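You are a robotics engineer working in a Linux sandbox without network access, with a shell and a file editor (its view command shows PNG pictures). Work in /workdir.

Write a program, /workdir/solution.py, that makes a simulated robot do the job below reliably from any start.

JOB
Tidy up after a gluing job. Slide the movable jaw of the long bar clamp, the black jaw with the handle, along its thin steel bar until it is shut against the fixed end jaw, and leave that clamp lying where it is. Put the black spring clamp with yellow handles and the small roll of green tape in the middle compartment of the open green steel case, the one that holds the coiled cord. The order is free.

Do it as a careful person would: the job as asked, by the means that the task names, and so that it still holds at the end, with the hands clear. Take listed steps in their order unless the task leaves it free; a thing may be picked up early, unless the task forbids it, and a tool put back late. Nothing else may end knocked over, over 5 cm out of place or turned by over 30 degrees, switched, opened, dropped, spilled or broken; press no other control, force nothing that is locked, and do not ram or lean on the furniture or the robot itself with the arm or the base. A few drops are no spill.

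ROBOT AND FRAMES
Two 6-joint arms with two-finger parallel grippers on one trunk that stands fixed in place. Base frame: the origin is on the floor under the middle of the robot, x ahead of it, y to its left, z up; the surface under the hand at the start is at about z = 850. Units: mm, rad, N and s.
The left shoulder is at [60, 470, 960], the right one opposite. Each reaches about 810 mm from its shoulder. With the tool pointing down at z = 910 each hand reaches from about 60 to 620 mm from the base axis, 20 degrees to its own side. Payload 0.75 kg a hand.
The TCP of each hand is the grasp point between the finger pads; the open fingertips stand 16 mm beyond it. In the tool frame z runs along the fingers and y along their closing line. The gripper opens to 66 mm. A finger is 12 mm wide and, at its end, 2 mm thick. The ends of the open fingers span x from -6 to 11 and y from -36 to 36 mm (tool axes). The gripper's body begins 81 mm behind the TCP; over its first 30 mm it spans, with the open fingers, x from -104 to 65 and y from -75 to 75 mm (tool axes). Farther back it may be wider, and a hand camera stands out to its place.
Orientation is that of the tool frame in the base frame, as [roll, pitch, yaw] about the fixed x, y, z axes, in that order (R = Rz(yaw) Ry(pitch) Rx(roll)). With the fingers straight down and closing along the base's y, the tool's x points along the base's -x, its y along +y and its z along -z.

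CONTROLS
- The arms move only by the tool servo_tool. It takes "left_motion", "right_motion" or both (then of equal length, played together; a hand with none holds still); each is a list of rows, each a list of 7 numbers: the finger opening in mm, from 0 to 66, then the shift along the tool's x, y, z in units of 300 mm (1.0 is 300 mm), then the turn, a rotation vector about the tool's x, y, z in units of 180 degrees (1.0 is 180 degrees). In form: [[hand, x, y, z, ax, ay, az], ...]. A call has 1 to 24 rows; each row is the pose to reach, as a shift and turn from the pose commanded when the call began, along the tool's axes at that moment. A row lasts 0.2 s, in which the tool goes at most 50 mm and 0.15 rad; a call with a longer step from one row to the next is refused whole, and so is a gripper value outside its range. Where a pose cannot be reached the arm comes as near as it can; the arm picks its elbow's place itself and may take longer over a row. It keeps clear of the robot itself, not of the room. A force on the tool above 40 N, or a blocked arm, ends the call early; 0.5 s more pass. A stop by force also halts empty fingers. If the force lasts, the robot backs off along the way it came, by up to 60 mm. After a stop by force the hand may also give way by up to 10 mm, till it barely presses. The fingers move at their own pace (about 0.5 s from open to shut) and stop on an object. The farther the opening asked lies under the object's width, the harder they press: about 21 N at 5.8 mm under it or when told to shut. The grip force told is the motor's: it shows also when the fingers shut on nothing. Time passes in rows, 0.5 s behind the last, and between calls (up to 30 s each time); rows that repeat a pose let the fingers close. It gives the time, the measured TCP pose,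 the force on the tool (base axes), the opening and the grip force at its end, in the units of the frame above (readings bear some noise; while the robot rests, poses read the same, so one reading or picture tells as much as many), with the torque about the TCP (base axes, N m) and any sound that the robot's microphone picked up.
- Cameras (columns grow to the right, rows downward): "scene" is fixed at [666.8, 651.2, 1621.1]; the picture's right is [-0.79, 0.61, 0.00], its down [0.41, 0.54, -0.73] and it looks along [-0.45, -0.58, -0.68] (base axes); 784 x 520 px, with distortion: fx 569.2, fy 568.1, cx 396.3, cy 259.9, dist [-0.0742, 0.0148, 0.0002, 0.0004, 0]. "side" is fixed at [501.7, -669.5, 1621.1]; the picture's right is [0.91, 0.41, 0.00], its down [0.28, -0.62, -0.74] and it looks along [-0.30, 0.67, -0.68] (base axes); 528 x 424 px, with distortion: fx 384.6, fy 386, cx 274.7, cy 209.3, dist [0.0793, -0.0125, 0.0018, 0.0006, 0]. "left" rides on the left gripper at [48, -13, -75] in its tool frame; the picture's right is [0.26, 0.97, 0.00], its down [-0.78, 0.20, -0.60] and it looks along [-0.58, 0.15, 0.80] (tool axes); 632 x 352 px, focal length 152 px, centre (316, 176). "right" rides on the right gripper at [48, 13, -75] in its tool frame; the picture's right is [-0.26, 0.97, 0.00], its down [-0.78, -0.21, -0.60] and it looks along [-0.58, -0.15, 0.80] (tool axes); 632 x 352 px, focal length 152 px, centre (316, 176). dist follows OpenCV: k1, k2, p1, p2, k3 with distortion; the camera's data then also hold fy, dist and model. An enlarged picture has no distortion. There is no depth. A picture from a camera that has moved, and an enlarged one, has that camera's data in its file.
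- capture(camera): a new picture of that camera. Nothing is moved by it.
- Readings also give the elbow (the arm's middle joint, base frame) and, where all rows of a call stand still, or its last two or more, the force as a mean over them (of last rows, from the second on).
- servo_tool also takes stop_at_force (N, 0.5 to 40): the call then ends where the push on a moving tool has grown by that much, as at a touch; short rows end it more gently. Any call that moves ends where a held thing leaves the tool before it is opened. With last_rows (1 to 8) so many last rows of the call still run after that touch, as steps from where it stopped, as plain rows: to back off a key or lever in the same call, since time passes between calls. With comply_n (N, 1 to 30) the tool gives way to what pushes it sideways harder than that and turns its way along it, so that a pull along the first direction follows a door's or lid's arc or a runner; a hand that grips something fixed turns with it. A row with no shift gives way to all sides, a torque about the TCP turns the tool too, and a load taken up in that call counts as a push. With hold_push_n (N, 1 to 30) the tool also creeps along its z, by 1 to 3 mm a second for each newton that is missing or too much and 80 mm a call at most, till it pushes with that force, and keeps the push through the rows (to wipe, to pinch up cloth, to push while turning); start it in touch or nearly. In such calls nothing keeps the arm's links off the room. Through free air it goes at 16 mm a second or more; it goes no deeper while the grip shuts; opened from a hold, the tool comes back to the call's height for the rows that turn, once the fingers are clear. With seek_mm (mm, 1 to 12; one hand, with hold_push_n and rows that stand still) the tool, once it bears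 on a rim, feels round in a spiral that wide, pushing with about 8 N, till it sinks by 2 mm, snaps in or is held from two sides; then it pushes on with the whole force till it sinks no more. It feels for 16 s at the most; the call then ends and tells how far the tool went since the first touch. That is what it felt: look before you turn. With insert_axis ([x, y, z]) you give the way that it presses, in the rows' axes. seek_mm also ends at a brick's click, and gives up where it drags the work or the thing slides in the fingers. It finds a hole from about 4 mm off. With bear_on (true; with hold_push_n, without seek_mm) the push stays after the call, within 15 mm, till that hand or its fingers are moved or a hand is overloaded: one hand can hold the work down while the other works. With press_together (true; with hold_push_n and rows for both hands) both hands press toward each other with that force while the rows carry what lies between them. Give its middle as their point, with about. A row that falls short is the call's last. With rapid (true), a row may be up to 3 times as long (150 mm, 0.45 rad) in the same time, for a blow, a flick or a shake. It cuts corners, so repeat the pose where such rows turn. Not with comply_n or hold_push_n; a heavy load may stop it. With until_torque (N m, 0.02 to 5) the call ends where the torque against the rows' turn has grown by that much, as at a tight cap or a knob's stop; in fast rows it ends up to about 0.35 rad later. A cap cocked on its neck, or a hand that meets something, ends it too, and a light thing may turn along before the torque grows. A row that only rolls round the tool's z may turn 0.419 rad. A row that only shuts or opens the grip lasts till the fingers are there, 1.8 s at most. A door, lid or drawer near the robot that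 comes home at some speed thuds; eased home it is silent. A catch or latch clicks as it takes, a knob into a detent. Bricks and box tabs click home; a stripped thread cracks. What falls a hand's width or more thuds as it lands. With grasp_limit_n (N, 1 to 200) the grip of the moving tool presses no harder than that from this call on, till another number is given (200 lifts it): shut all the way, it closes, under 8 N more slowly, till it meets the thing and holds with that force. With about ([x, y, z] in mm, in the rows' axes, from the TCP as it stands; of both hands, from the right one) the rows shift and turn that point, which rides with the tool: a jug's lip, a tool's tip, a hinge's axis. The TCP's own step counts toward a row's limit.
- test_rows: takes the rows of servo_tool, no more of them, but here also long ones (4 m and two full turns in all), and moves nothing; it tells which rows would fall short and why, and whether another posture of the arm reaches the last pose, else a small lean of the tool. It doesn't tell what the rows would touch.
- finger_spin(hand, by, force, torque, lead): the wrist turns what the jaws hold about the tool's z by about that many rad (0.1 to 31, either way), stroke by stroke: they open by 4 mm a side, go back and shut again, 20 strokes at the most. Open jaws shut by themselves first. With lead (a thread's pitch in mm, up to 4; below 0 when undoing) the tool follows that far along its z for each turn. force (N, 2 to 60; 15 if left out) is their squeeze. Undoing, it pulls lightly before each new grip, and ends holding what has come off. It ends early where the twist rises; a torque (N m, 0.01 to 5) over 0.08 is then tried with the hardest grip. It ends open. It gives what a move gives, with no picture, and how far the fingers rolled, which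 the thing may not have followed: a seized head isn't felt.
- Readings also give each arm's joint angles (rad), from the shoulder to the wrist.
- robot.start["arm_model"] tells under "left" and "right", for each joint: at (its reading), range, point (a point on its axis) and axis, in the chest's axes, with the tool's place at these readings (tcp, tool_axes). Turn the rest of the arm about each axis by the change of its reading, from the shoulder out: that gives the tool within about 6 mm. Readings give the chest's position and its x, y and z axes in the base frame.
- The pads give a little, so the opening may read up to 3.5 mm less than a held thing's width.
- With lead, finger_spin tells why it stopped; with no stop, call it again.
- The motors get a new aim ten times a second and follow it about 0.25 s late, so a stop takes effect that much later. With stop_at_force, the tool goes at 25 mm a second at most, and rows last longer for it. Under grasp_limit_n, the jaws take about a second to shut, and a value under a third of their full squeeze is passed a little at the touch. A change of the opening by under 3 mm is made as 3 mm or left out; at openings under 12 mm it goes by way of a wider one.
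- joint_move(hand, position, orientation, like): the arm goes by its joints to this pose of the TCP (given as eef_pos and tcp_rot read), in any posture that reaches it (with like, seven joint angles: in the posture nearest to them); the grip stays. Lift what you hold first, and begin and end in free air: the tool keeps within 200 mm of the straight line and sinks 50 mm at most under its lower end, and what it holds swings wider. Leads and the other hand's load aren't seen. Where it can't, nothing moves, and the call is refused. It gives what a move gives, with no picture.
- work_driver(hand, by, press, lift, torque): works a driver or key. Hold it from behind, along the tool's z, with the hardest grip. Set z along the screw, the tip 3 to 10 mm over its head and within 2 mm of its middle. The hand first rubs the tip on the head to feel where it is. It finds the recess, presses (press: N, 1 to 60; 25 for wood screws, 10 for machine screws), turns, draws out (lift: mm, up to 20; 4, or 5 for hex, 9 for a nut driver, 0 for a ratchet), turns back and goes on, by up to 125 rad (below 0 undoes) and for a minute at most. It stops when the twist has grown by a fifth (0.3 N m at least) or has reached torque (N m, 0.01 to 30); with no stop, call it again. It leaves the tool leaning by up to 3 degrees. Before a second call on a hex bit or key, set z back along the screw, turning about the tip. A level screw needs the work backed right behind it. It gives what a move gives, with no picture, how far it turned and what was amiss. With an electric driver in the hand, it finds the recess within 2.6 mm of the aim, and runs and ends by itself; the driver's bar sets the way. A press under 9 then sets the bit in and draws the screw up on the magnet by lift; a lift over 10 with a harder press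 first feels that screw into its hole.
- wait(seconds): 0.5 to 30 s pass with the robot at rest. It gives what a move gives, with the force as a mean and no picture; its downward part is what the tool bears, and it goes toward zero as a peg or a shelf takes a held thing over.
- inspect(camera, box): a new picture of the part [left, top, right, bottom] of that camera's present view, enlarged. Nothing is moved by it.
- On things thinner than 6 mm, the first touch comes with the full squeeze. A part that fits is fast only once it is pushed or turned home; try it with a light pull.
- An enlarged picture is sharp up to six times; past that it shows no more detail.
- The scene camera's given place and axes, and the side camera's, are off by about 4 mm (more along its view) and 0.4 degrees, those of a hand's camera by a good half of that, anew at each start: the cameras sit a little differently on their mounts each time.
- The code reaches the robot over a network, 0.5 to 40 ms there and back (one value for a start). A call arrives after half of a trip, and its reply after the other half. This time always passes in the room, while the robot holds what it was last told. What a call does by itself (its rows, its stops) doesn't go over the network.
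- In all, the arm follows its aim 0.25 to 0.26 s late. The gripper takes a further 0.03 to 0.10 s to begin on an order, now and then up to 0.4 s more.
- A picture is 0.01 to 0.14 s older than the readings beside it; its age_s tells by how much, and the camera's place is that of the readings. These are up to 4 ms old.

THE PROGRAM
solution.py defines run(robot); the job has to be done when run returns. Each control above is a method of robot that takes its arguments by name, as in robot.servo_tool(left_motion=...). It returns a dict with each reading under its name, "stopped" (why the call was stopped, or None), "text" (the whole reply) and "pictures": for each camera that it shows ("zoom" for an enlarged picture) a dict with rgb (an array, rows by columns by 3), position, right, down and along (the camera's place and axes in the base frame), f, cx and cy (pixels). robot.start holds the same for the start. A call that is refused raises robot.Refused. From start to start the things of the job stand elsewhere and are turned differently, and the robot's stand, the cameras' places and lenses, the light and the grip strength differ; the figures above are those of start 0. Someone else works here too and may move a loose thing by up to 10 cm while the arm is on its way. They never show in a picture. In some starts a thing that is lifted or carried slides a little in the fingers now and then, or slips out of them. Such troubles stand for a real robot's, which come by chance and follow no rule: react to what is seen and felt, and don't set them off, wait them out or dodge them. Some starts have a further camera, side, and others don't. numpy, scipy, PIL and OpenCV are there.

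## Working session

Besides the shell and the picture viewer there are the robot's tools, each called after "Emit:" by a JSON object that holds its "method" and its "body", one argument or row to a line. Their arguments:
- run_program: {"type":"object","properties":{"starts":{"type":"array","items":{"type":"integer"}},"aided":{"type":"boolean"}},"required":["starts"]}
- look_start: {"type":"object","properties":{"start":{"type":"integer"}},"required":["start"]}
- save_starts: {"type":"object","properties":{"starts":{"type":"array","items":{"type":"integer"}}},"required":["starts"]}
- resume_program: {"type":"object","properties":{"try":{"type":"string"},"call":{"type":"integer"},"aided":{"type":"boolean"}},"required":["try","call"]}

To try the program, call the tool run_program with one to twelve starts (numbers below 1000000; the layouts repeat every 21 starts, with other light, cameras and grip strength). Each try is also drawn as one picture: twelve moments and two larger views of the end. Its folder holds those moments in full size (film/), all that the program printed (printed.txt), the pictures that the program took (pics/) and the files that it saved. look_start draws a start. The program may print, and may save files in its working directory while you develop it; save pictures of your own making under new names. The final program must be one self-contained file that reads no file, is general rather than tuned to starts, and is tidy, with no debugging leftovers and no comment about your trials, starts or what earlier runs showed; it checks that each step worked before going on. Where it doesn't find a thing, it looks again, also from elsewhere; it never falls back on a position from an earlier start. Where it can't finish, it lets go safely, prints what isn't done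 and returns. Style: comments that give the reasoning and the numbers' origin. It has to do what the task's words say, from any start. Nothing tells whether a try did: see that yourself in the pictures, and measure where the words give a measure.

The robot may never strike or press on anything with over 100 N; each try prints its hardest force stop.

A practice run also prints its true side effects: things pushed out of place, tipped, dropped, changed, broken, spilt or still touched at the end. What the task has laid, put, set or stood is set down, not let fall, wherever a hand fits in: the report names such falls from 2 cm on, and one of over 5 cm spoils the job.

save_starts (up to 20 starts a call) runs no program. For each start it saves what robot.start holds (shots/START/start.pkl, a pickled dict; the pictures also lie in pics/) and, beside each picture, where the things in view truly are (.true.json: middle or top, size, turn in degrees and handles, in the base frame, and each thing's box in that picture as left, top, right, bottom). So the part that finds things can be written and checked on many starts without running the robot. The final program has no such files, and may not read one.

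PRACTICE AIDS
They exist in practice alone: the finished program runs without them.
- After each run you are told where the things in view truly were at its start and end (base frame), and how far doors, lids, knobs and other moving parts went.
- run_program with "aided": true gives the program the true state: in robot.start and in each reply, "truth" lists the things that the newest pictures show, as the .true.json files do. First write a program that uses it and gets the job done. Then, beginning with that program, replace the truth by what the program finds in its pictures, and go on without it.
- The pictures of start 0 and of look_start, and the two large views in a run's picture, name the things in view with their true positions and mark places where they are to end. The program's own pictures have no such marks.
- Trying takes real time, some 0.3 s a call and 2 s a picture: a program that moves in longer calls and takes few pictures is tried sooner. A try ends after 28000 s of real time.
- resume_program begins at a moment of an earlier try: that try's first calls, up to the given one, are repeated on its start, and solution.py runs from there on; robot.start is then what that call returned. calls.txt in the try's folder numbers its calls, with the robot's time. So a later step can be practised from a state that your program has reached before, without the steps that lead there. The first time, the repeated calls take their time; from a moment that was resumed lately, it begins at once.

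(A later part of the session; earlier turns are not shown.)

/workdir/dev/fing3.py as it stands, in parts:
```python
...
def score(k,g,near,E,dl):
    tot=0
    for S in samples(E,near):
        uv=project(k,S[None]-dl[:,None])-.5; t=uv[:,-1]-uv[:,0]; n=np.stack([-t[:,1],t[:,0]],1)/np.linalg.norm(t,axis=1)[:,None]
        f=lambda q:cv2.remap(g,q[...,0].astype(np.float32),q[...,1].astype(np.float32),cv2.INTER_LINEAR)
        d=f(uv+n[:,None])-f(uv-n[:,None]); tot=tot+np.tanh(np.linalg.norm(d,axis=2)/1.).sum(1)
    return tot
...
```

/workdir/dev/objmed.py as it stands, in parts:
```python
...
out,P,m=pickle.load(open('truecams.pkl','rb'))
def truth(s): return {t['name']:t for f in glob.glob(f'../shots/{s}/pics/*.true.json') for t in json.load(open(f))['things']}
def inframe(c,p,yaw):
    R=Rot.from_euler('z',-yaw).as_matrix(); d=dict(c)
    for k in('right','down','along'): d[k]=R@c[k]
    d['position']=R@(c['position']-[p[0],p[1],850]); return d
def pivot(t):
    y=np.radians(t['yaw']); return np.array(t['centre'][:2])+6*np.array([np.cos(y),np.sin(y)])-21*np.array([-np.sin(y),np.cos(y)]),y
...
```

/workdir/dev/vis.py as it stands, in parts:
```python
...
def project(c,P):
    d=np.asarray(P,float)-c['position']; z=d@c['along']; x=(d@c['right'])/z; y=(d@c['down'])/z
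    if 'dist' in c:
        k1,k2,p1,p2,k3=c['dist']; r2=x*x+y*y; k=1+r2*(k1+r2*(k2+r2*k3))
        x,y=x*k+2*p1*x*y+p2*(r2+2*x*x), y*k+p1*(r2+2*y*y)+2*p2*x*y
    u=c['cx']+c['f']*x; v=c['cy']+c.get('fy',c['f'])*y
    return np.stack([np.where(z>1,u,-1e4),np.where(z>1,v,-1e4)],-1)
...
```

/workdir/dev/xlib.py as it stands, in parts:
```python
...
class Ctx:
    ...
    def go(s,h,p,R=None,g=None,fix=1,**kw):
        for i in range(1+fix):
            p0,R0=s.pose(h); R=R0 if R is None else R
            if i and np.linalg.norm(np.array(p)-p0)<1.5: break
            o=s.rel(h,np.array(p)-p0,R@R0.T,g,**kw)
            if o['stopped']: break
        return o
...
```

```bash
cd /workdir/dev; python3 - <<'E'
from objmed import *
np.set_printoptions(precision=2,suppress=True,linewidth=200)
S={}
def samp(c,P):
    uv=project(c,np.array(P,float)).astype(int); H,W=c['rgb'].shape[:2]; ok=(uv[:,0]>=0)&(uv[:,0]<W)&(uv[:,1]>=0)&(uv[:,1]<H)
    if ok.sum()<1: return None
    v=np.median(c['rgb'][uv[ok,1],uv[ok,0]],0)+8.; return [np.log(v[1]/v[0]),np.log(v[1]/v[2]),v[1]-8]
rng=np.random.default_rng(0)
for (s,cam),(c,off) in out.items():
    T=truth(s); p,y=pivot(T['spring clamp']); cc=inframe(c,p-off[:2],y); t=np.array(T['insulating tape']['centre'])-off
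    a=np.linspace(0,6,12); U=lambda x0,x1,y0,y1,z0,z1:rng.uniform([x0,y0,z0],[x1,y1,z1],(40,3))
    lid=np.array([[549+d*.515,yy,943+d*.857] for d in(60,120,200) for yy in(200,280,350,450)])
    for n,k,P in(('tape',c,np.c_[t[0]+25*np.cos(a),t[1]+25*np.sin(a),a*0+869]),('grip',cc,[[u,v,20] for u in(-45,-55,-65,-75) for v in(-39,38)]),('leg',cc,[[u,v,18] for u in(0,15,30) for v in(-21,20)]),
        ('table',c,U(380,520,-450,-80,850,850)),('wood',c,U(265,278,-280,-100,850,850)),('jaw',c,U(275,350,-322,-306,878,878)),('lid',c,lid),('dust',c,U(465,480,-30,-15,850,850)),('cork',c,U(550,610,-165,-135,880,880)),('sponge',c,U(655,685,-45,-15,881,881)),('floor',c,U(330,420,320,380,855,855)),('wall',c,U(430,540,149,149,860,930) if c['position'][1]<0 else U(300,540,152,152,915,940))):
        v=samp(k,P)
        if v is not None: S.setdefault(n,[]).append(v)
for n,v in S.items(): v=np.array(v); print(n.ljust(7),'G/R',np.percentile(v[:,0],[0,10,50,90,100]),'G/B',np.percentile(v[:,1],[0,10,50,90,100]),'G',np.percentile(v[:,2],[0,10,50,90,100]).round())
E
```

```text
tape    G/R [0.21 0.29 0.35 0.47 0.55] G/B [0.26 0.32 0.4  0.54 0.65] G [113. 130. 153. 178. 196.]
grip    G/R [-0.21 -0.17 -0.12 -0.05  0.43] G/B [0.28 0.54 0.69 0.78 0.92] G [ 39. 151. 188. 219. 239.]
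leg     G/R [-0.14 -0.1  -0.03  0.03  0.07] G/B [-0.1  -0.04  0.03  0.11  0.23] G [ 33.  50.  70. 109. 158.]
table   G/R [-0.36 -0.32 -0.23 -0.17 -0.12] G/B [0.05 0.11 0.18 0.26 0.33] G [ 64.  74.  92. 114. 122.]
wood    G/R [-0.34 -0.3  -0.26 -0.2  -0.08] G/B [0.09 0.33 0.38 0.44 0.46] G [ 39. 147. 167. 194. 210.]
jaw     G/R [-0.26 -0.13 -0.04  0.02  0.05] G/B [-0.06 -0.01  0.06  0.13  0.32] G [ 20.  34.  64. 127. 217.]
lid     G/R [0.09 0.17 0.27 0.37 0.46] G/B [0.16 0.21 0.28 0.36 0.4 ] G [ 41.  67.  79.  96. 110.]
dust    G/R [-0.29 -0.23 -0.17 -0.06  0.01] G/B [-0.07  0.1   0.28  0.38  1.36] G [ 10.  41. 110. 152. 170.]
cork    G/R [-0.33 -0.26 -0.23 -0.18 -0.08] G/B [0.26 0.33 0.38 0.41 0.46] G [ 79. 139. 156. 187. 207.]
sponge  G/R [0.11 0.33 0.53 0.66 0.72] G/B [0.24 0.36 0.46 0.55 0.59] G [ 46.  64.  78.  96. 109.]
floor   G/R [-0.19 -0.13 -0.09 -0.02  0.09] G/B [-0.01  0.07  0.15  0.21  0.24] G [ 15.  49.  78. 109. 130.]
wall    G/R [-0.25 -0.17 -0.02  0.12  0.19] G/B [0.07 0.2  0.41 0.58 0.67] G [14. 20. 34. 59. 82.]
```

```bash
mkdir -p /workdir/src; cd /workdir/src; cat > a_head.py <<'E'
"""Tidy up after a gluing job: stow the tape and the spring clamp, shut the bar clamp.

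Seeing.  The scene camera's picture, laid flat on the bench, is the map in which everything is
measured.  A hand lies up to 6 degrees and some millimetres off its readings, so each picture from
a hand is matched to the mottled bench top in that map, which tells where the hand truly is.
Things are found by fitting their solid shapes to the colours in a picture.

Doing.  The left hand takes the tape by its wall and the spring clamp across its pivot and sets
them down in the case.  What lies too far out for an upright hand is first fetched nearer.  The
bar clamp slides on the bench more easily than its jaw does on the bar, so the left hand holds the
bar while the right hand pushes the jaw shut.

Units are mm, rad and N, in the base frame unless said otherwise.
"""
import itertools
from collections import namedtuple

import cv2
import numpy as np
from scipy.optimize import least_squares
from scipy.spatial.transform import Rotation

BENCH = 850.0                            # height of the bench top
WORKSPACE = (150, 860, -760, 760)        # x and y limits of what the two arms can reach on it
UP = np.array([0.0, 0.0, 1.0])


class Trouble(Exception):
    """A step could not be carried out."""


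# ---------------------------------------------------------------------------------- geometry

def turn(rotvec):
    return Rotation.from_rotvec(rotvec).as_matrix()


def rotvec(matrix):
    return Rotation.from_matrix(matrix).as_rotvec()


def spin(angle):
    c, s = np.cos(angle), np.sin(angle)
    return np.array([[c, -s, 0.0], [s, c, 0.0], [0.0, 0.0, 1.0]])


def wrap(angle):
    return (angle + np.pi) % (2 * np.pi) - np.pi


def heading(angle):
    return np.array([np.cos(angle), np.sin(angle), 0.0])


def length(vector):
    return float(np.linalg.norm(vector))


def box(x0, x1, y0, y1, z0, z1):
    return np.array(list(itertools.product((x0, x1), (y0, y1), (z0, z1))), float)


def disc(radius, *heights):
    angles = np.linspace(0, 2 * np.pi, 24, endpoint=False)
    return np.array([radius * heading(a) + z * UP for z in heights for a in angles])


def rod(start, end, width, z0, z1):
    """A lying rod of oval section between two points (x, y)."""
    along = np.subtract(end, start)
    across = heading(np.arctan2(along[1], along[0]) + np.pi / 2)
    angles = np.linspace(0, 2 * np.pi, 8, endpoint=False)
    return np.array([np.append(p, (z0 + z1) / 2) + width / 2 * np.cos(a) * across
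                     + (z1 - z0) / 2 * np.sin(a) * UP for p in (start, end) for a in angles])


class Place(namedtuple("Place", "x y yaw gap z", defaults=(0.0, BENCH))):
    """How a thing lies: its origin, its turn, the bar clamp's opening, and its underside's height."""

    @property
    def origin(self):
        return np.array([self.x, self.y, self.z])

    def to_base(self, points):
        return np.asarray(points, float) @ spin(self.yaw).T + self.origin

    def to_local(self, points):
        return (np.asarray(points, float) - self.origin) @ spin(self.yaw)

E
cat > b_see.py <<'E'

# ---------------------------------------------------------------------------------- pictures

def flat_grid(region, z, step):
    x, y = np.meshgrid(np.arange(region[0], region[1], step), np.arange(region[2], region[3], step),
                       indexing="ij")
    return np.dstack([x, y, np.full(x.shape, z)]).astype(float)


def around(point, radius):
    """The part of the workspace within a square about a point."""
    return (int(np.clip(point[0] - radius, WORKSPACE[0], WORKSPACE[1] - 100)),
            int(np.clip(point[0] + radius, WORKSPACE[0] + 100, WORKSPACE[1])),
            int(np.clip(point[1] - radius, WORKSPACE[2], WORKSPACE[3] - 100)),
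            int(np.clip(point[1] + radius, WORKSPACE[2] + 100, WORKSPACE[3])))


def sample(image, pixels):
    """The image's values at a two-dimensional array of pixels; 0 outside it."""
    pixels = pixels.astype(np.float32)
    return cv2.remap(image, pixels[..., 0], pixels[..., 1], cv2.INTER_LINEAR)


def fill(canvas, pixels, value):
    """Paints the convex hull of some pixels, to a sixteenth of a pixel."""
    corners = np.round(np.clip(pixels, -3e4, 3e4) * 16).astype(np.int32)
    cv2.fillConvexPoly(canvas, cv2.convexHull(corners), value, shift=4)


def summit(values):
    return np.unravel_index(values.argmax(), values.shape)


class View:
    """A picture with its camera's place, and a mask of what the hand's own fingers leave free."""

    def __init__(self, picture):
        self.rgb = picture["rgb"]
        self.position = np.array(picture["position"], float)
        self.axes = np.array([picture[name] for name in ("right", "down", "along")], float)
        self.focal = np.array([picture["f"], picture.get("fy", picture["f"])])
        self.centre = np.array([picture["cx"], picture["cy"]]) - 0.5     # as an array index
        self.dist = picture.get("dist")
        self.free = np.ones(self.rgb.shape[:2], np.float32)
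        self.log = np.log(self.rgb.astype(np.float32) + 8)      # the 8 tames the grain in the dark
        self._colours = {}

    def project(self, points):
        local = (np.asarray(points, float) - self.position) @ self.axes.T
        depth = np.maximum(local[..., 2], 1.0)
        x, y = local[..., 0] / depth, local[..., 1] / depth
        if self.dist is not None:
            k1, k2, p1, p2, k3 = self.dist
            r2 = np.minimum(x * x + y * y, 1.5)     # the lens model folds back far outside the picture
            gain = 1 + r2 * (k1 + r2 * (k2 + r2 * k3))
            x, y = (x * gain + 2 * p1 * x * y + p2 * (r2 + 2 * x * x),
                    y * gain + p1 * (r2 + 2 * y * y) + 2 * p2 * x * y)
        return np.stack([x, y], -1) * self.focal + self.centre

    def shift(self, rotation, offset):
        """Turns the camera about its own place, and moves it."""
        self.axes = self.axes @ rotation.T
        self.position = self.position + offset

    def colour(self, name):
        """Per pixel, from -1 (surely not) to 1 (surely) this colour; 0 behind the fingers.

        Ratios of channels don't change with the brightness.  Each limit lies midway between the
        colour and its nearest rival, as the cameras render them.  In logs, green over red is 0.2
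        to 0.55 on the tape, 0.1 to 0.45 on the lid and below -0.1 on the bench.  That plus green
        over blue is about 0.55 on yellow plastic and up to 0.25 on wood, cork and sawdust.
        """
        if name not in self._colours:
            red, green, blue = np.moveaxis(self.log, 2, 0)
            if name == "green":
                value = np.minimum(green - red - 0.06, green - blue - 0.08) / 0.1
            elif name == "yellow":
                value = np.minimum.reduce([(2 * green - red - blue - 0.33) / 0.12,
                                           (red - green + 0.12) / 0.08, (green - np.log(75)) / 0.25])
            else:
                # Black plastic can gleam almost white, so it is told by having no hue: its red
                # over blue is under half of the brown bench's, which fills most of the view.
                warmth = red - blue
                brown = warmth[(red - green > 0.1) & (green > blue) & (self.free > 0)]
                usual = float(np.clip(np.median(brown), 0.25, 0.6)) if brown.size else 0.4
                value = np.minimum((0.5 * usual - warmth) / (0.25 * usual),
                                   (red - green + 0.15) / 0.08)
            self._colours[name] = (np.clip(value, -1, 1) * self.free).astype(np.float32)
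        return self._colours[name]

    def contrast(self, pixels, across):
        """From 0 to 1, how strongly the picture changes from one side of each pixel to the other."""
        if "smooth" not in self._colours:
            self._colours["smooth"] = cv2.GaussianBlur(self.log, (0, 0), 0.8)
        smooth = self._colours["smooth"]
        step = sample(smooth, pixels + across) - sample(smooth, pixels - across)
        seen = np.minimum(sample(self.free, pixels + across), sample(self.free, pixels - across))
        return np.tanh(np.linalg.norm(step, axis=-1)) * (seen > 0.99)


class BenchMap:
    """The grain of the bench top at 1 px a mm, by which a hand's camera finds its own place."""

    PATCH = 18          # half the side of a matched patch: a few of the bench's blotches

    def __init__(self, views):
        self.grid = flat_grid(WORKSPACE, BENCH, 1.0)
        self.grain = np.zeros(self.grid.shape[:2], np.float32)
        self.known = np.zeros(self.grid.shape[:2], bool)
        for view in views:
            self.add(view)

    def add(self, view):
        grain, seen = self.flatten(view, self.grid)
        seen = cv2.erode(seen.astype(np.uint8), np.ones((5, 5), np.uint8)) > 0
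        self.grain[seen] = grain[seen]
        self.known |= seen

    @staticmethod
    def flatten(view, grid):
        """The details of 1 to 7 mm: shading and gloss, which differ between cameras, are coarser."""
        pixels = view.project(grid)
        sight = view.position - grid
        distance = np.linalg.norm(sight, axis=2)
        warm = sample(view.log[..., 0] - view.log[..., 1], pixels)
        seen = ((sample(view.free, pixels) > 0.99) & (cv2.blur(warm, (5, 5)) > 0.05)
                & (sight[..., 2] > 0.33 * distance) & (distance < 3.5 * view.focal[0]))
        grey, weight = sample(view.log.mean(2), pixels), seen.astype(np.float32)

        def blurred(sigma):
            return (cv2.GaussianBlur(grey * weight, (0, 0), sigma)
                    / np.maximum(cv2.GaussianBlur(weight, (0, 0), sigma), 1e-3))

        return np.tanh((blurred(1.2) - blurred(7)) / 0.08) * weight, seen

    def matches(self, view, reach):
        """Pairs of bench points: where the view puts a patch, and where the map has it."""
        x0, x1, y0, y1 = around(view.position + 150 * view.axes[2], 380)
        window = np.s_[x0 - WORKSPACE[0]:x1 - WORKSPACE[0], y0 - WORKSPACE[2]:y1 - WORKSPACE[2]]
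        grid, known, reference = self.grid[window], self.known[window], self.grain[window]
        grain, seen = self.flatten(view, grid)
        half, rim = self.PATCH, self.PATCH + reach
        cover = cv2.blur((seen & known).astype(np.float32), (2 * half + 1, 2 * half + 1))
        spots = np.argwhere(cover[rim:-rim:10, rim:-rim:10] > 0.8) * 10 + rim
        pairs = []
        for i, j in spots[::1 + len(spots) // 350]:
            likeness = cv2.matchTemplate(reference[i - rim:i + rim + 1, j - rim:j + rim + 1],
                                         grain[i - half:i + half + 1, j - half:j + half + 1],
                                         cv2.TM_CCOEFF_NORMED)
            a, b = summit(likeness)
            if likeness[a, b] > 0.4 and 0 < min(a, b) and max(a, b) < 2 * reach:
                fine = [0.5 * (low - high) / (low - 2 * top + high - 1e-9)      # a parabola's tip
                        for low, top, high in (likeness[a - 1:a + 2, b], likeness[a, b - 1:b + 2])]
                pairs.append([grid[i, j], grid[i, j] + [a - reach + fine[0], b - reach + fine[1], 0]])
        return np.array(pairs).reshape(-1, 2, 3)

    def align(self, view, angle_doubt, place_doubt):
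        """Moves the view's camera to where it truly is.  Returns the turn and shift, or None.

        The doubts are how far it may be off; they hold it where the bench says too little.
        """
        start = view.position, view.axes
        change = np.zeros(6)
        first_reach = int(np.clip(2 * place_doubt + 1.6 * angle_doubt * (start[0][2] - BENCH), 14, 45))
        for reach, slack in ((first_reach, 3.5), (8, 1.8), (4, 1.2)):
            pairs = self.matches(view, reach)
            if len(pairs) >= 20:
                _, agree = cv2.findHomography(pairs[:, 0, :2], pairs[:, 1, :2], cv2.RANSAC, slack)
                pairs = pairs[agree.ravel() > 0]
            if len(pairs) < 20:
                break
            rays = (pairs[:, 0] - view.position) @ turn(change[:3])

            def misfit(trial):
                sight, eye = rays @ turn(trial[:3]).T, start[0] + trial[3:]
                miss = eye + sight * (BENCH - eye[2]) / sight[:, 2:] - pairs[:, 1]
                # Neighbouring patches overlap and err alike, so each counts for a third only.
                return np.r_[miss[:, :2].ravel() / 3, trial[:3] / angle_doubt, trial[3:] / place_doubt]

            change = least_squares(misfit, change, loss="soft_l1", x_scale=[0.01] * 3 + [1] * 3).x
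            view.position, view.axes = start
            view.shift(turn(change[:3]), change[3:])
        else:
            if length(change[:3]) < 0.2 and length(change[3:]) < 30:
                return turn(change[:3]), change[3:]
        view.position, view.axes = start
        return None


# ------------------------------------------------------------------------------------ things
# Each thing is a list of convex parts (corner points, colour), measured from enlarged pictures.

def tape_parts(_gap=0.0):
    """62 mm across and 19 high; the green begins outside the card core, 19 mm from the axis."""
    return [(disc(31, 0, 19), "green"), (disc(19, 19), None)]


def spring_parts(_gap=0.0):
    """Origin at the pivot, x toward the nose; yellow are the nose's pads and the two handles."""
    parts = [(box(46, 69, -8, 8, 1, 23), "yellow")]
    for side in (-1, 1):
        bends = [(58, 11 * side), (40, 18.5 * side), (0, 21 * side), (-36, 28 * side), (-74, 35 * side)]
        parts += [(rod(a, b, 13, 1, 23), "black") for a, b in zip(bends, bends[1:])]
        parts.append((rod((-36, 36 * side), (-83, 40 * side), 13, 0, 24), "yellow"))
    return parts


# The bar clamp: origin where the bar's middle line leaves the fixed jaw, y along the bar, both jaws
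# reaching out toward -x.  The gap is the way that the movable jaw's pad has still to go.
JAW_BACK = 36           # from the pad's face to the back of the movable jaw
BAR_END = 398


def clamp_parts(gap):
    return [(box(-82, 12, -26, 0, 0, 28), "black"),
            (box(-76, 17, gap + 9, gap + JAW_BACK, 0, 28), "black"),
            (rod((17, gap + 27), (32, gap + 42), 15, 6, 22), "black"),
            (rod((32, gap + 42), (36, gap + 108), 15, 6, 22), "black")]


def overlap(view, parts, place, colours):
    """Draws a thing into the view.  Returns the sum of its colours' evidence over the pixels drawn,
    how many of these can be seen, and how many there are."""
    solids = [place.to_base(points) for points, _ in parts]
    outlines = [view.project(points) for points in solids]
    height, width = view.free.shape
    every = np.vstack(outlines)
    low = np.clip(np.floor(every.min(0)), -width, 2 * width).astype(int)
    high = np.clip(np.ceil(every.max(0)) + 1, low + 1, 2 * width + 1).astype(int)
    canvas = np.zeros((high - low)[::-1], np.uint8)
    for k in np.argsort([-length(points.mean(0) - view.position) for points in solids]):
        colour = parts[k][1]
        fill(canvas, outlines[k] - low, colours.index(colour) + 1 if colour in colours else 0)
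    u0, v0 = np.clip(low, 0, (width, height))
    u1, v1 = np.clip(high, 0, (width, height))
    if u1 <= u0 or v1 <= v0:
        return 0.0, 0.0, 1
    inside = canvas[v0 - low[1]:v1 - low[1], u0 - low[0]:u1 - low[0]]
    total = sum(view.colour(name)[v0:v1, u0:u1][inside == k + 1].sum() for k, name in enumerate(colours))
    return total, view.free[v0:v1, u0:u1][inside > 0].sum(), max(np.count_nonzero(canvas), 1)


def climb(score, place, steps):
    """Betters a place by trying each of its named fields up and down, in ever finer steps."""
    best = score(place)
    for scale in (1, 0.5, 0.25, 0.12):
        for _ in range(10):
            before = best
            for name, step in steps.items():
                for sign in (1, -1):
                    trial = place._replace(**{name: getattr(place, name) + sign * step * scale})
                    value = score(trial)
                    if value > best:
                        place, best = trial, value
                        break
            if best == before:
                break
    return place


def stencil(parts, colour, yaw, step):
    """A filter for a flattened view: the mean over the parts of one colour, less that around them."""
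    shapes = [points @ spin(yaw).T for points, name in parts if name == colour]
    holes = [points @ spin(yaw).T for points, name in parts if name is None]
    half = int((max(np.linalg.norm(p[:, :2], axis=1).max() for p in shapes) + 24) / step)
    body = np.zeros((2 * half + 1, 2 * half + 1), np.uint8)
    for value, group in ((1, shapes), (0, holes)):
        for points in group:
            fill(body, points[:, 1::-1] / step + half, value)
    distance = cv2.distanceTransform(1 - body, cv2.DIST_L2, 3) * step
    ring = (distance > 8) & (distance < 22)         # a slanting view smears a thing by some 8 mm
    return (body / body.sum() - ring / ring.sum()).astype(np.float32)


def best_guesses(responses, grid, yaws, count, apart):
    """The highest points of a stack of filter responses (one per yaw), well apart from each other."""
    top, guesses = responses.max(0), []
    for _ in range(count):
        i, j = summit(top)
        k = responses[:, i, j].argmax()
        guesses.append((top[i, j], Place(*grid[i, j, :2], yaws[k])))
        top[np.linalg.norm(grid - grid[i, j], axis=2) < apart] = -np.inf
    return guesses


Sighting = namedtuple("Sighting", "place match share")      # how well it fits, how much is in view


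def fit(view, parts_of, place, colours, steps):
    place = climb(lambda trial: overlap(view, parts_of(trial.gap), trial, colours)[0], place, steps)
    total, seen, whole = overlap(view, parts_of(place.gap), place, colours)
    return Sighting(place, total / max(seen, 1), seen / whole)


def find_loose(view, thing, region=WORKSPACE, z=BENCH):
    """Looks for the tape or the spring clamp lying flat at height z.  Returns a Sighting or None."""
    step, parts = 3.0, thing.parts()
    grid = flat_grid(region, z + 16, step)
    pixels = view.project(grid)
    yaws = [0.0] if thing.round else np.radians(np.arange(0, 360, 6))
    flat = {name: np.maximum(sample(view.colour(name), pixels), 0) for name in thing.weights}
    responses = np.array([sum(weight * cv2.filter2D(flat[name], -1, stencil(parts, name, yaw, step),
                                                    borderType=cv2.BORDER_CONSTANT)
                              for name, weight in thing.weights.items()) for yaw in yaws])
    steps = {"x": 4, "y": 4} if thing.round else {"x": 4, "y": 4, "yaw": 0.06}
    for response, guess in best_guesses(responses, grid, yaws, 3, 40):
        if response > thing.least_response:
            sighting = fit(view, thing.parts, guess._replace(z=z), [thing.colour], steps)
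            if sighting.match > 0.45 and sighting.share > 0.4:
                return sighting
    return None


def find_clamp(view, region=WORKSPACE):
    """Looks for the bar clamp: the movable jaw with its handle, and the fixed jaw in line with it."""
    step = 3.0
    grid = flat_grid(region, BENCH + 18, step)
    black = np.maximum(sample(view.colour("black"), view.project(grid)), 0)
    fixed, jaw, *handle = clamp_parts(0.0)
    yaws, gaps = np.radians(np.arange(0, 360, 4)), np.arange(0, 336, 4)

    def response(parts, yaw):
        return cv2.filter2D(black, -1, stencil(parts, "black", yaw, step), borderType=cv2.BORDER_CONSTANT)

    responses, best_gaps = [], []
    for yaw in yaws:
        end = response([fixed], yaw)
        ends = np.array([cv2.warpAffine(end, np.array([[1, 0, dy], [0, 1, dx]]), end.shape[::-1])
                         for dx, dy, _ in np.outer(gaps / step, heading(yaw + np.pi / 2))])
        best_gaps.append(ends.argmax(0).astype(np.uint8))
        body, grip = response([jaw], yaw), response(handle, yaw)
        responses.append(body + np.minimum(body, grip) + 0.8 * ends.max(0))
    sightings = []
    for value, guess in best_guesses(np.array(responses), grid, yaws, 2, 40):
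        i, j = int(round((guess.x - region[0]) / step)), int(round((guess.y - region[2]) / step))
        gap = float(gaps[best_gaps[int(np.argmin(abs(yaws - guess.yaw)))][i, j]])
        x, y, _ = guess.to_base([0, -gap, 0])
        if value > 0.9:
            sightings.append(fit_clamp(view, Place(x, y, guess.yaw, gap)))
    return next((s for s in sightings if s.match > 0.3), None)


def fit_clamp(view, place):
    return fit(view, clamp_parts, place, ["black"], {"x": 4, "y": 4, "yaw": 0.02, "gap": 4})


# The case: origin under its middle, x toward the hinge, y along it toward the charger.
CASE_X, CASE_Y, CASE_TOP = 143, 199, 93
LID_EDGE = np.array([CASE_X + 146, 0, CASE_TOP + 243])      # 284 mm deep, opened by 121 degrees
CASE_EDGES = ([((x, -CASE_Y, CASE_TOP), (x, CASE_Y, CASE_TOP)) for x in (-CASE_X, CASE_X)]
              + [((-CASE_X, y, CASE_TOP), (CASE_X, y, CASE_TOP)) for y in (-CASE_Y, CASE_Y)]
              + [((-100, -85, 64), (45, -85, 64)), ((63, -70, 62), (63, 85, 62))])     # dividers


def case_edges(view, place):
    """The mean contrast along the rim and the dividers of a case at this place."""
    ends = np.array(CASE_EDGES, float)
    along = np.linspace(0.02, 0.98, 50)[None, :, None]
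    pixels = view.project(place.to_base(ends[:, :1] + along * (ends[:, 1:] - ends[:, :1])))
    run = np.gradient(pixels, axis=1)
    across = run[..., ::-1] * [-1, 1] / np.maximum(np.linalg.norm(run, axis=2, keepdims=True), 1e-6)
    # An edge of sheet steel shows as a bright line or as a step: either has a flank on one side.
    flanks = [view.contrast(pixels + side * 0.8 * across, across) for side in (-1, 1)]
    return float(np.mean(flanks))


def case_colours(view, place):
    """How green its lid is, and how little of the bench's brown shows within its rim."""
    u, v = np.meshgrid(np.linspace(0.05, 0.95, 14), np.linspace(-0.95, 0.95, 20))
    hinge = np.array([CASE_X, 0, CASE_TOP])
    sideways = v[..., None] * [0, CASE_Y, 0]
    lid = view.project(place.to_base(hinge + u[..., None] * (LID_EDGE - hinge) + sideways))
    top = view.project(place.to_base(hinge - u[..., None] * [2 * CASE_X, 0, 0] + sideways))
    brown = np.clip((view.log[..., 0] - view.log[..., 1] - 0.12) / 0.06, 0, 1)
    return float(sample(view.colour("green"), lid).mean()), float(sample(brown, top).mean())


def find_case(view):
    """Looks for a rim of the case's size; the green lid tells it from other cases, and its back."""
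    step = 4.0
    region = np.add(WORKSPACE, (-100, 0, -100, 100))
    grid = flat_grid(region, BENCH + CASE_TOP, step)
    pixels = view.project(grid)
    yaws = np.radians(np.arange(0, 180, 2))
    flanks = []
    for yaw in yaws:
        across = view.project(grid + heading(yaw)) - pixels
        across /= np.maximum(np.linalg.norm(across, axis=2, keepdims=True), 1e-6)
        flanks.append(cv2.blur(view.contrast(pixels, across), (2, 2)))
    half, responses = int(np.hypot(CASE_X, CASE_Y) / step) + 2, []
    for k, yaw in enumerate(yaws):
        response = 0
        for edges, flank in ((CASE_EDGES[:2], flanks[k]), (CASE_EDGES[2:4], flanks[k - len(yaws) // 2])):
            lines = np.zeros((2 * half + 1, 2 * half + 1), np.float32)
            for edge in edges:
                fill(lines, (np.array(edge) @ spin(yaw).T)[:, 1::-1] / step + half, 1.0)
            response += cv2.filter2D(flank, -1, lines / lines.sum(), borderType=cv2.BORDER_CONSTANT)
        responses.append(response)

    def merit(place):
        green, brown = case_colours(view, place)
        return case_edges(view, place) + 0.2 * green - 0.3 * brown

    guesses = [guess._replace(yaw=wrap(guess.yaw + flip)) for flip in (0, np.pi)
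               for _, guess in best_guesses(np.array(responses), grid, yaws, 120, 14)]
    guesses = sorted(guesses, key=merit, reverse=True)[:12]
    steps = {"x": 4, "y": 4, "yaw": 0.02}
    place = max((climb(lambda trial: case_edges(view, trial), g, steps) for g in guesses), key=merit)
    return Sighting(place, merit(place), 1.0)


Loose = namedtuple("Loose", "name parts colour weights least_response round")
TAPE = Loose("tape", tape_parts, "green", {"green": 1.0}, 0.3, True)
SPRING = Loose("spring clamp", spring_parts, "yellow", {"yellow": 1.0, "black": 0.5}, 0.35, False)
E
cd /workdir/dev; cat > data.py <<'E'
import json,glob,pickle,numpy as np
def truth(s): return {t['name']:t for f in glob.glob(f'/workdir/shots/{s}/pics/*.true.json') for t in json.load(open(f))['things']}
def start(s): return pickle.load(open(f'/workdir/shots/{s}/start.pkl','rb'))
def pivot(t):
    y=np.radians(t['yaw']); return np.array(t['centre'][:2])+6*np.array([np.cos(y),np.sin(y)])-21*np.array([-np.sin(y),np.cos(y)]),y
def load(*parts):
    import types
    m=types.ModuleType('sol'); src=''.join(open(f).read() for f in sorted(glob.glob('/workdir/src/[a-y]_*.py')))
    open('/workdir/dev/_sol.py','w').write(src); exec(compile(src,'/workdir/dev/_sol.py','exec'),m.__dict__); return m
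E
cat > t_det.py <<'E'
import sys,time
from data import *
S=load(); what=sys.argv[1]; cam=sys.argv[2]; rng=eval(sys.argv[3]) if len(sys.argv)>3 else range(80)
R=[];t0=time.time()
for s in rng:
    st=start(s); T=truth(s); v=S.View(st['pictures'][cam])
    if what=='tape': r=S.find_loose(v,S.TAPE); p,y=np.array(T['insulating tape']['centre'][:2]),0
    if what=='spring': r=S.find_loose(v,S.SPRING); p,y=pivot(T['spring clamp'])
    if what=='clamp': r=S.find_clamp(v); p,y=np.array(T['bar clamp']['centre'][:2])+[35,-186],0
    if what=='case': r=S.find_case(v); p,y=np.array(T['steel drill case']['centre'][:2]),0
    if r is None: print(s,'none'); continue
    e=[r.place.x-p[0],r.place.y-p[1],np.degrees(S.wrap(r.place.yaw-y)),r.place.gap,r.match,r.share]
    if np.hypot(*e[:2])>17 or abs(e[2])>5 or (what=='clamp' and abs(e[3]-135)>6): print(s,'BAD',np.round(e,2))
    else: R.append(e)
R=np.array(R); np.set_printoptions(precision=2,suppress=True); print(what,cam,len(R),'mean',R.mean(0),'sd',R.std(0),'min',R.min(0),'max',R.max(0),'t',round((time.time()-t0)/len(rng),2))
E
export OMP_NUM_THREADS=1 OPENBLAS_NUM_THREADS=1; (python3 t_det.py tape scene; python3 t_det.py spring scene; python3 t_det.py case scene) > o1.txt 2>&1 & python3 t_det.py clamp scene > o2.txt 2>&1; wait; cat o1.txt o2.txt
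```

```text
Still running in the background as job /tmp/bash_jobs.1000/03c19b0c0a51 (pid 2268).
```

```bash
cd /workdir; cat /tmp/bash_jobs.1000/03c19b0c0a51/stdout | tail -50; cat /tmp/bash_jobs.1000/03c19b0c0a51/stderr | tail; echo ----; cat dev/o1.txt | tail -70; echo ----; cat dev/o2.txt | tail -40
```

```text
32 none
33 BAD [-223.89  797.09  -94.28   29.      0.91    1.  ]
34 BAD [-2.6000e+01  1.1610e+03  1.7943e+02  4.2000e+01  6.5000e-01  1.0000e+00]
35 BAD [-156.5    22.74  -88.     38.      0.63    1.  ]
36 BAD [  63.77 -207.44   46.28  180.      0.44    1.  ]
37 BAD [-162.98  204.64  -91.14   40.48    0.4     1.  ]
38 BAD [8.0000e-02 7.8749e+02 6.4320e+01 1.5500e+02 7.5000e-01 1.0000e+00]
40 BAD [-1.6190e+02  9.0846e+02 -9.4280e+01  2.9800e+02  7.3000e-01  1.0000e+00]
41 BAD [  4.   -10.     0.   144.     0.68   1.  ]
42 BAD [-1.6181e+02  9.8532e+02 -7.7860e+01  5.4000e+01  7.6000e-01  9.8000e-01]
43 BAD [-2.015e+01  7.590e+02  5.914e+01  1.460e+02  7.200e-01  1.000e+00]
44 BAD [131.23 628.56   6.29  32.     0.79   1.  ]
45 BAD [  2.    -5.     0.   151.52   0.39   0.91]
46 BAD [-205.85   -1.2   -80.     82.      0.9     1.  ]
47 BAD [ -2.86 689.66  80.56 268.     0.9    1.  ]
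48 BAD [  1.48  -1.     0.   145.     0.3    1.  ]
49 BAD [-1.75690e+02  1.17497e+03 -8.44500e+01  7.20000e+01  8.10000e-01
  1.00000e+00]
50 BAD [-158.98  134.4   -87.71   32.      0.42    1.  ]
51 BAD [-1.151e+01  7.374e+02  6.058e+01  1.970e+02  7.200e-01  1.000e+00]
52 BAD [1.4595e+02 5.0249e+02 4.0000e+00 2.1500e+02 4.9000e-01 1.0000e+00]
53 BAD [ -9.53 743.82  56.01 145.     0.87   1.  ]
54 none
55 BAD [1.2500e+02 6.1348e+02 4.4000e-01 4.3520e+01 6.6000e-01 1.0000e+00]
56 BAD [-12.     5.    -1.72 144.     0.31   1.  ]
57 BAD [  2.    10.     0.44 144.     0.32   0.98]
58 BAD [-2.408e+01  7.450e+02  6.229e+01  1.340e+02  7.300e-01  1.000e+00]
59 none
60 BAD [ -9.94 744.48  60.02 206.     0.88   1.  ]
61 BAD [-166.99  114.84  -92.     30.      0.65    1.  ]
62 BAD [-211.91  165.5   -80.29   72.      0.77    1.  ]
63 BAD [1.5186e+02 8.0076e+02 9.1150e+01 2.4800e+02 7.8000e-01 1.0000e+00]
64 BAD [-163.87   18.49  -84.58   26.      0.67    1.  ]
65 BAD [-1.6889e+02  7.8509e+02 -9.1130e+01  2.5000e+01  7.5000e-01  1.0000e+00]
66 BAD [  1.    -7.    -0.29 144.     0.42   1.  ]
67 BAD [-2.0299e+02  1.0663e+03 -8.4280e+01  2.4000e+01  6.3000e-01  1.0000e+00]
68 none
69 BAD [  8.     6.     0.57 147.     0.42   0.89]
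70 BAD [-1.7199e+02  8.4970e+02 -8.9710e+01  2.2000e+01  7.7000e-01  1.0000e+00]
71 BAD [ 5.0993e+02 -7.2910e+01  8.8290e+01  1.3900e+02  3.3000e-01  1.0000e+00]
72 BAD [ 23.14 705.65  -6.85 275.     0.86   1.  ]
73 BAD [-155.98  188.74  -88.     36.      0.54    1.  ]
74 none
75 BAD [-201.47  126.53  -69.15   84.      0.64    1.  ]
76 BAD [-5.10000e+01  1.15548e+03 -1.79860e+02  4.49600e+01  7.30000e-01
  1.00000e+00]
77 BAD [1.505e+02 9.226e+02 8.229e+01 3.000e+02 8.400e-01 1.000e+00]
78 BAD [-123.15  163.07   86.14   36.      0.8     1.  ]
79 BAD [ -2.51  -9.67   1.86 154.     0.59   0.77]
clamp scene 4 mean [  2.5    4.75   0.   139.5    0.39   0.98] sd [1.5  2.59 0.   1.06 0.08 0.03] min [  1.     1.     0.   138.     0.32   0.93] max [  5.     8.     0.   140.52   0.53   1.  ] t 7.62
----
25 BAD [ 345.48 -137.      0.      0.      1.      1.  ]
71 BAD [12.52 11.52  0.    0.    0.97  1.  ]
tape scene 78 mean [ 0.98 -0.08  0.    0.    0.79  1.  ] sd [5.15 5.12 0.   0.   0.09 0.  ] min [-10.   -12.     0.     0.     0.49   1.  ] max [10.52 11.    0.    0.    0.95  1.  ] t 0.04
0 none
1 none
2 none
3 none
5 none
7 none
8 none
10 none
14 none
15 none
16 none
17 none
21 none
22 none
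23 none
24 none
26 none
27 none
28 none
31 none
32 none
33 none
35 none
36 none
37 none
38 none
39 none
42 none
44 none
47 none
48 none
49 none
50 none
51 none
52 none
54 none
56 none
57 none
58 none
59 none
60 none
61 none
63 none
64 none
65 none
67 none
68 none
70 none
71 BAD [15.6  10.02 -0.42  0.    0.66  1.  ]
72 none
74 none
76 none
77 none
78 none
79 none
spring scene 25 mean [0.37 0.31 0.07 0.   0.57 1.  ] sd [4.91 5.15 0.83 0.   0.09 0.  ] min [-8.63 -9.38 -1.44  0.    0.46  1.  ] max [ 7.   12.74  2.58  0.    0.75  1.  ] t 0.81
1 BAD [ 10.48 -13.48  -0.58   0.     0.79   1.  ]
Traceback (most recent call last):
  File "/workdir/dev/t_det.py", line 10, in <module>
    if what=='case': r=S.find_case(v); p,y=np.array(T['steel drill case']['centre'][:2]),0
                                                    ~^^^^^^^^^^^^^^^^^^^^
KeyError: 'steel drill case'
----
43 BAD [-2.015e+01  7.590e+02  5.914e+01  1.460e+02  7.200e-01  1.000e+00]
44 BAD [131.23 628.56   6.29  32.     0.79   1.  ]
45 BAD [  2.    -5.     0.   151.52   0.39   0.91]
46 BAD [-205.85   -1.2   -80.     82.      0.9     1.  ]
47 BAD [ -2.86 689.66  80.56 268.     0.9    1.  ]
48 BAD [  1.48  -1.     0.   145.     0.3    1.  ]
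49 BAD [-1.75690e+02  1.17497e+03 -8.44500e+01  7.20000e+01  8.10000e-01
  1.00000e+00]
50 BAD [-158.98  134.4   -87.71   32.      0.42    1.  ]
51 BAD [-1.151e+01  7.374e+02  6.058e+01  1.970e+02  7.200e-01  1.000e+00]
52 BAD [1.4595e+02 5.0249e+02 4.0000e+00 2.1500e+02 4.9000e-01 1.0000e+00]
53 BAD [ -9.53 743.82  56.01 145.     0.87   1.  ]
54 none
55 BAD [1.2500e+02 6.1348e+02 4.4000e-01 4.3520e+01 6.6000e-01 1.0000e+00]
56 BAD [-12.     5.    -1.72 144.     0.31   1.  ]
57 BAD [  2.    10.     0.44 144.     0.32   0.98]
58 BAD [-2.408e+01  7.450e+02  6.229e+01  1.340e+02  7.300e-01  1.000e+00]
59 none
60 BAD [ -9.94 744.48  60.02 206.     0.88   1.  ]
61 BAD [-166.99  114.84  -92.     30.      0.65    1.  ]
62 BAD [-211.91  165.5   -80.29   72.      0.77    1.  ]
63 BAD [1.5186e+02 8.0076e+02 9.1150e+01 2.4800e+02 7.8000e-01 1.0000e+00]
64 BAD [-163.87   18.49  -84.58   26.      0.67    1.  ]
65 BAD [-1.6889e+02  7.8509e+02 -9.1130e+01  2.5000e+01  7.5000e-01  1.0000e+00]
66 BAD [  1.    -7.    -0.29 144.     0.42   1.  ]
67 BAD [-2.0299e+02  1.0663e+03 -8.4280e+01  2.4000e+01  6.3000e-01  1.0000e+00]
68 none
69 BAD [  8.     6.     0.57 147.     0.42   0.89]
70 BAD [-1.7199e+02  8.4970e+02 -8.9710e+01  2.2000e+01  7.7000e-01  1.0000e+00]
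71 BAD [ 5.0993e+02 -7.2910e+01  8.8290e+01  1.3900e+02  3.3000e-01  1.0000e+00]
72 BAD [ 23.14 705.65  -6.85 275.     0.86   1.  ]
73 BAD [-155.98  188.74  -88.     36.      0.54    1.  ]
74 none
75 BAD [-201.47  126.53  -69.15   84.      0.64    1.  ]
76 BAD [-5.10000e+01  1.15548e+03 -1.79860e+02  4.49600e+01  7.30000e-01
  1.00000e+00]
77 BAD [1.505e+02 9.226e+02 8.229e+01 3.000e+02 8.400e-01 1.000e+00]
78 BAD [-123.15  163.07   86.14   36.      0.8     1.  ]
79 BAD [ -2.51  -9.67   1.86 154.     0.59   0.77]
clamp scene 4 mean [  2.5    4.75   0.   139.5    0.39   0.98] sd [1.5  2.59 0.   1.06 0.08 0.03] min [  1.     1.     0.   138.     0.32   0.93] max [  5.     8.     0.   140.52   0.53   1.  ] t 7.62
```

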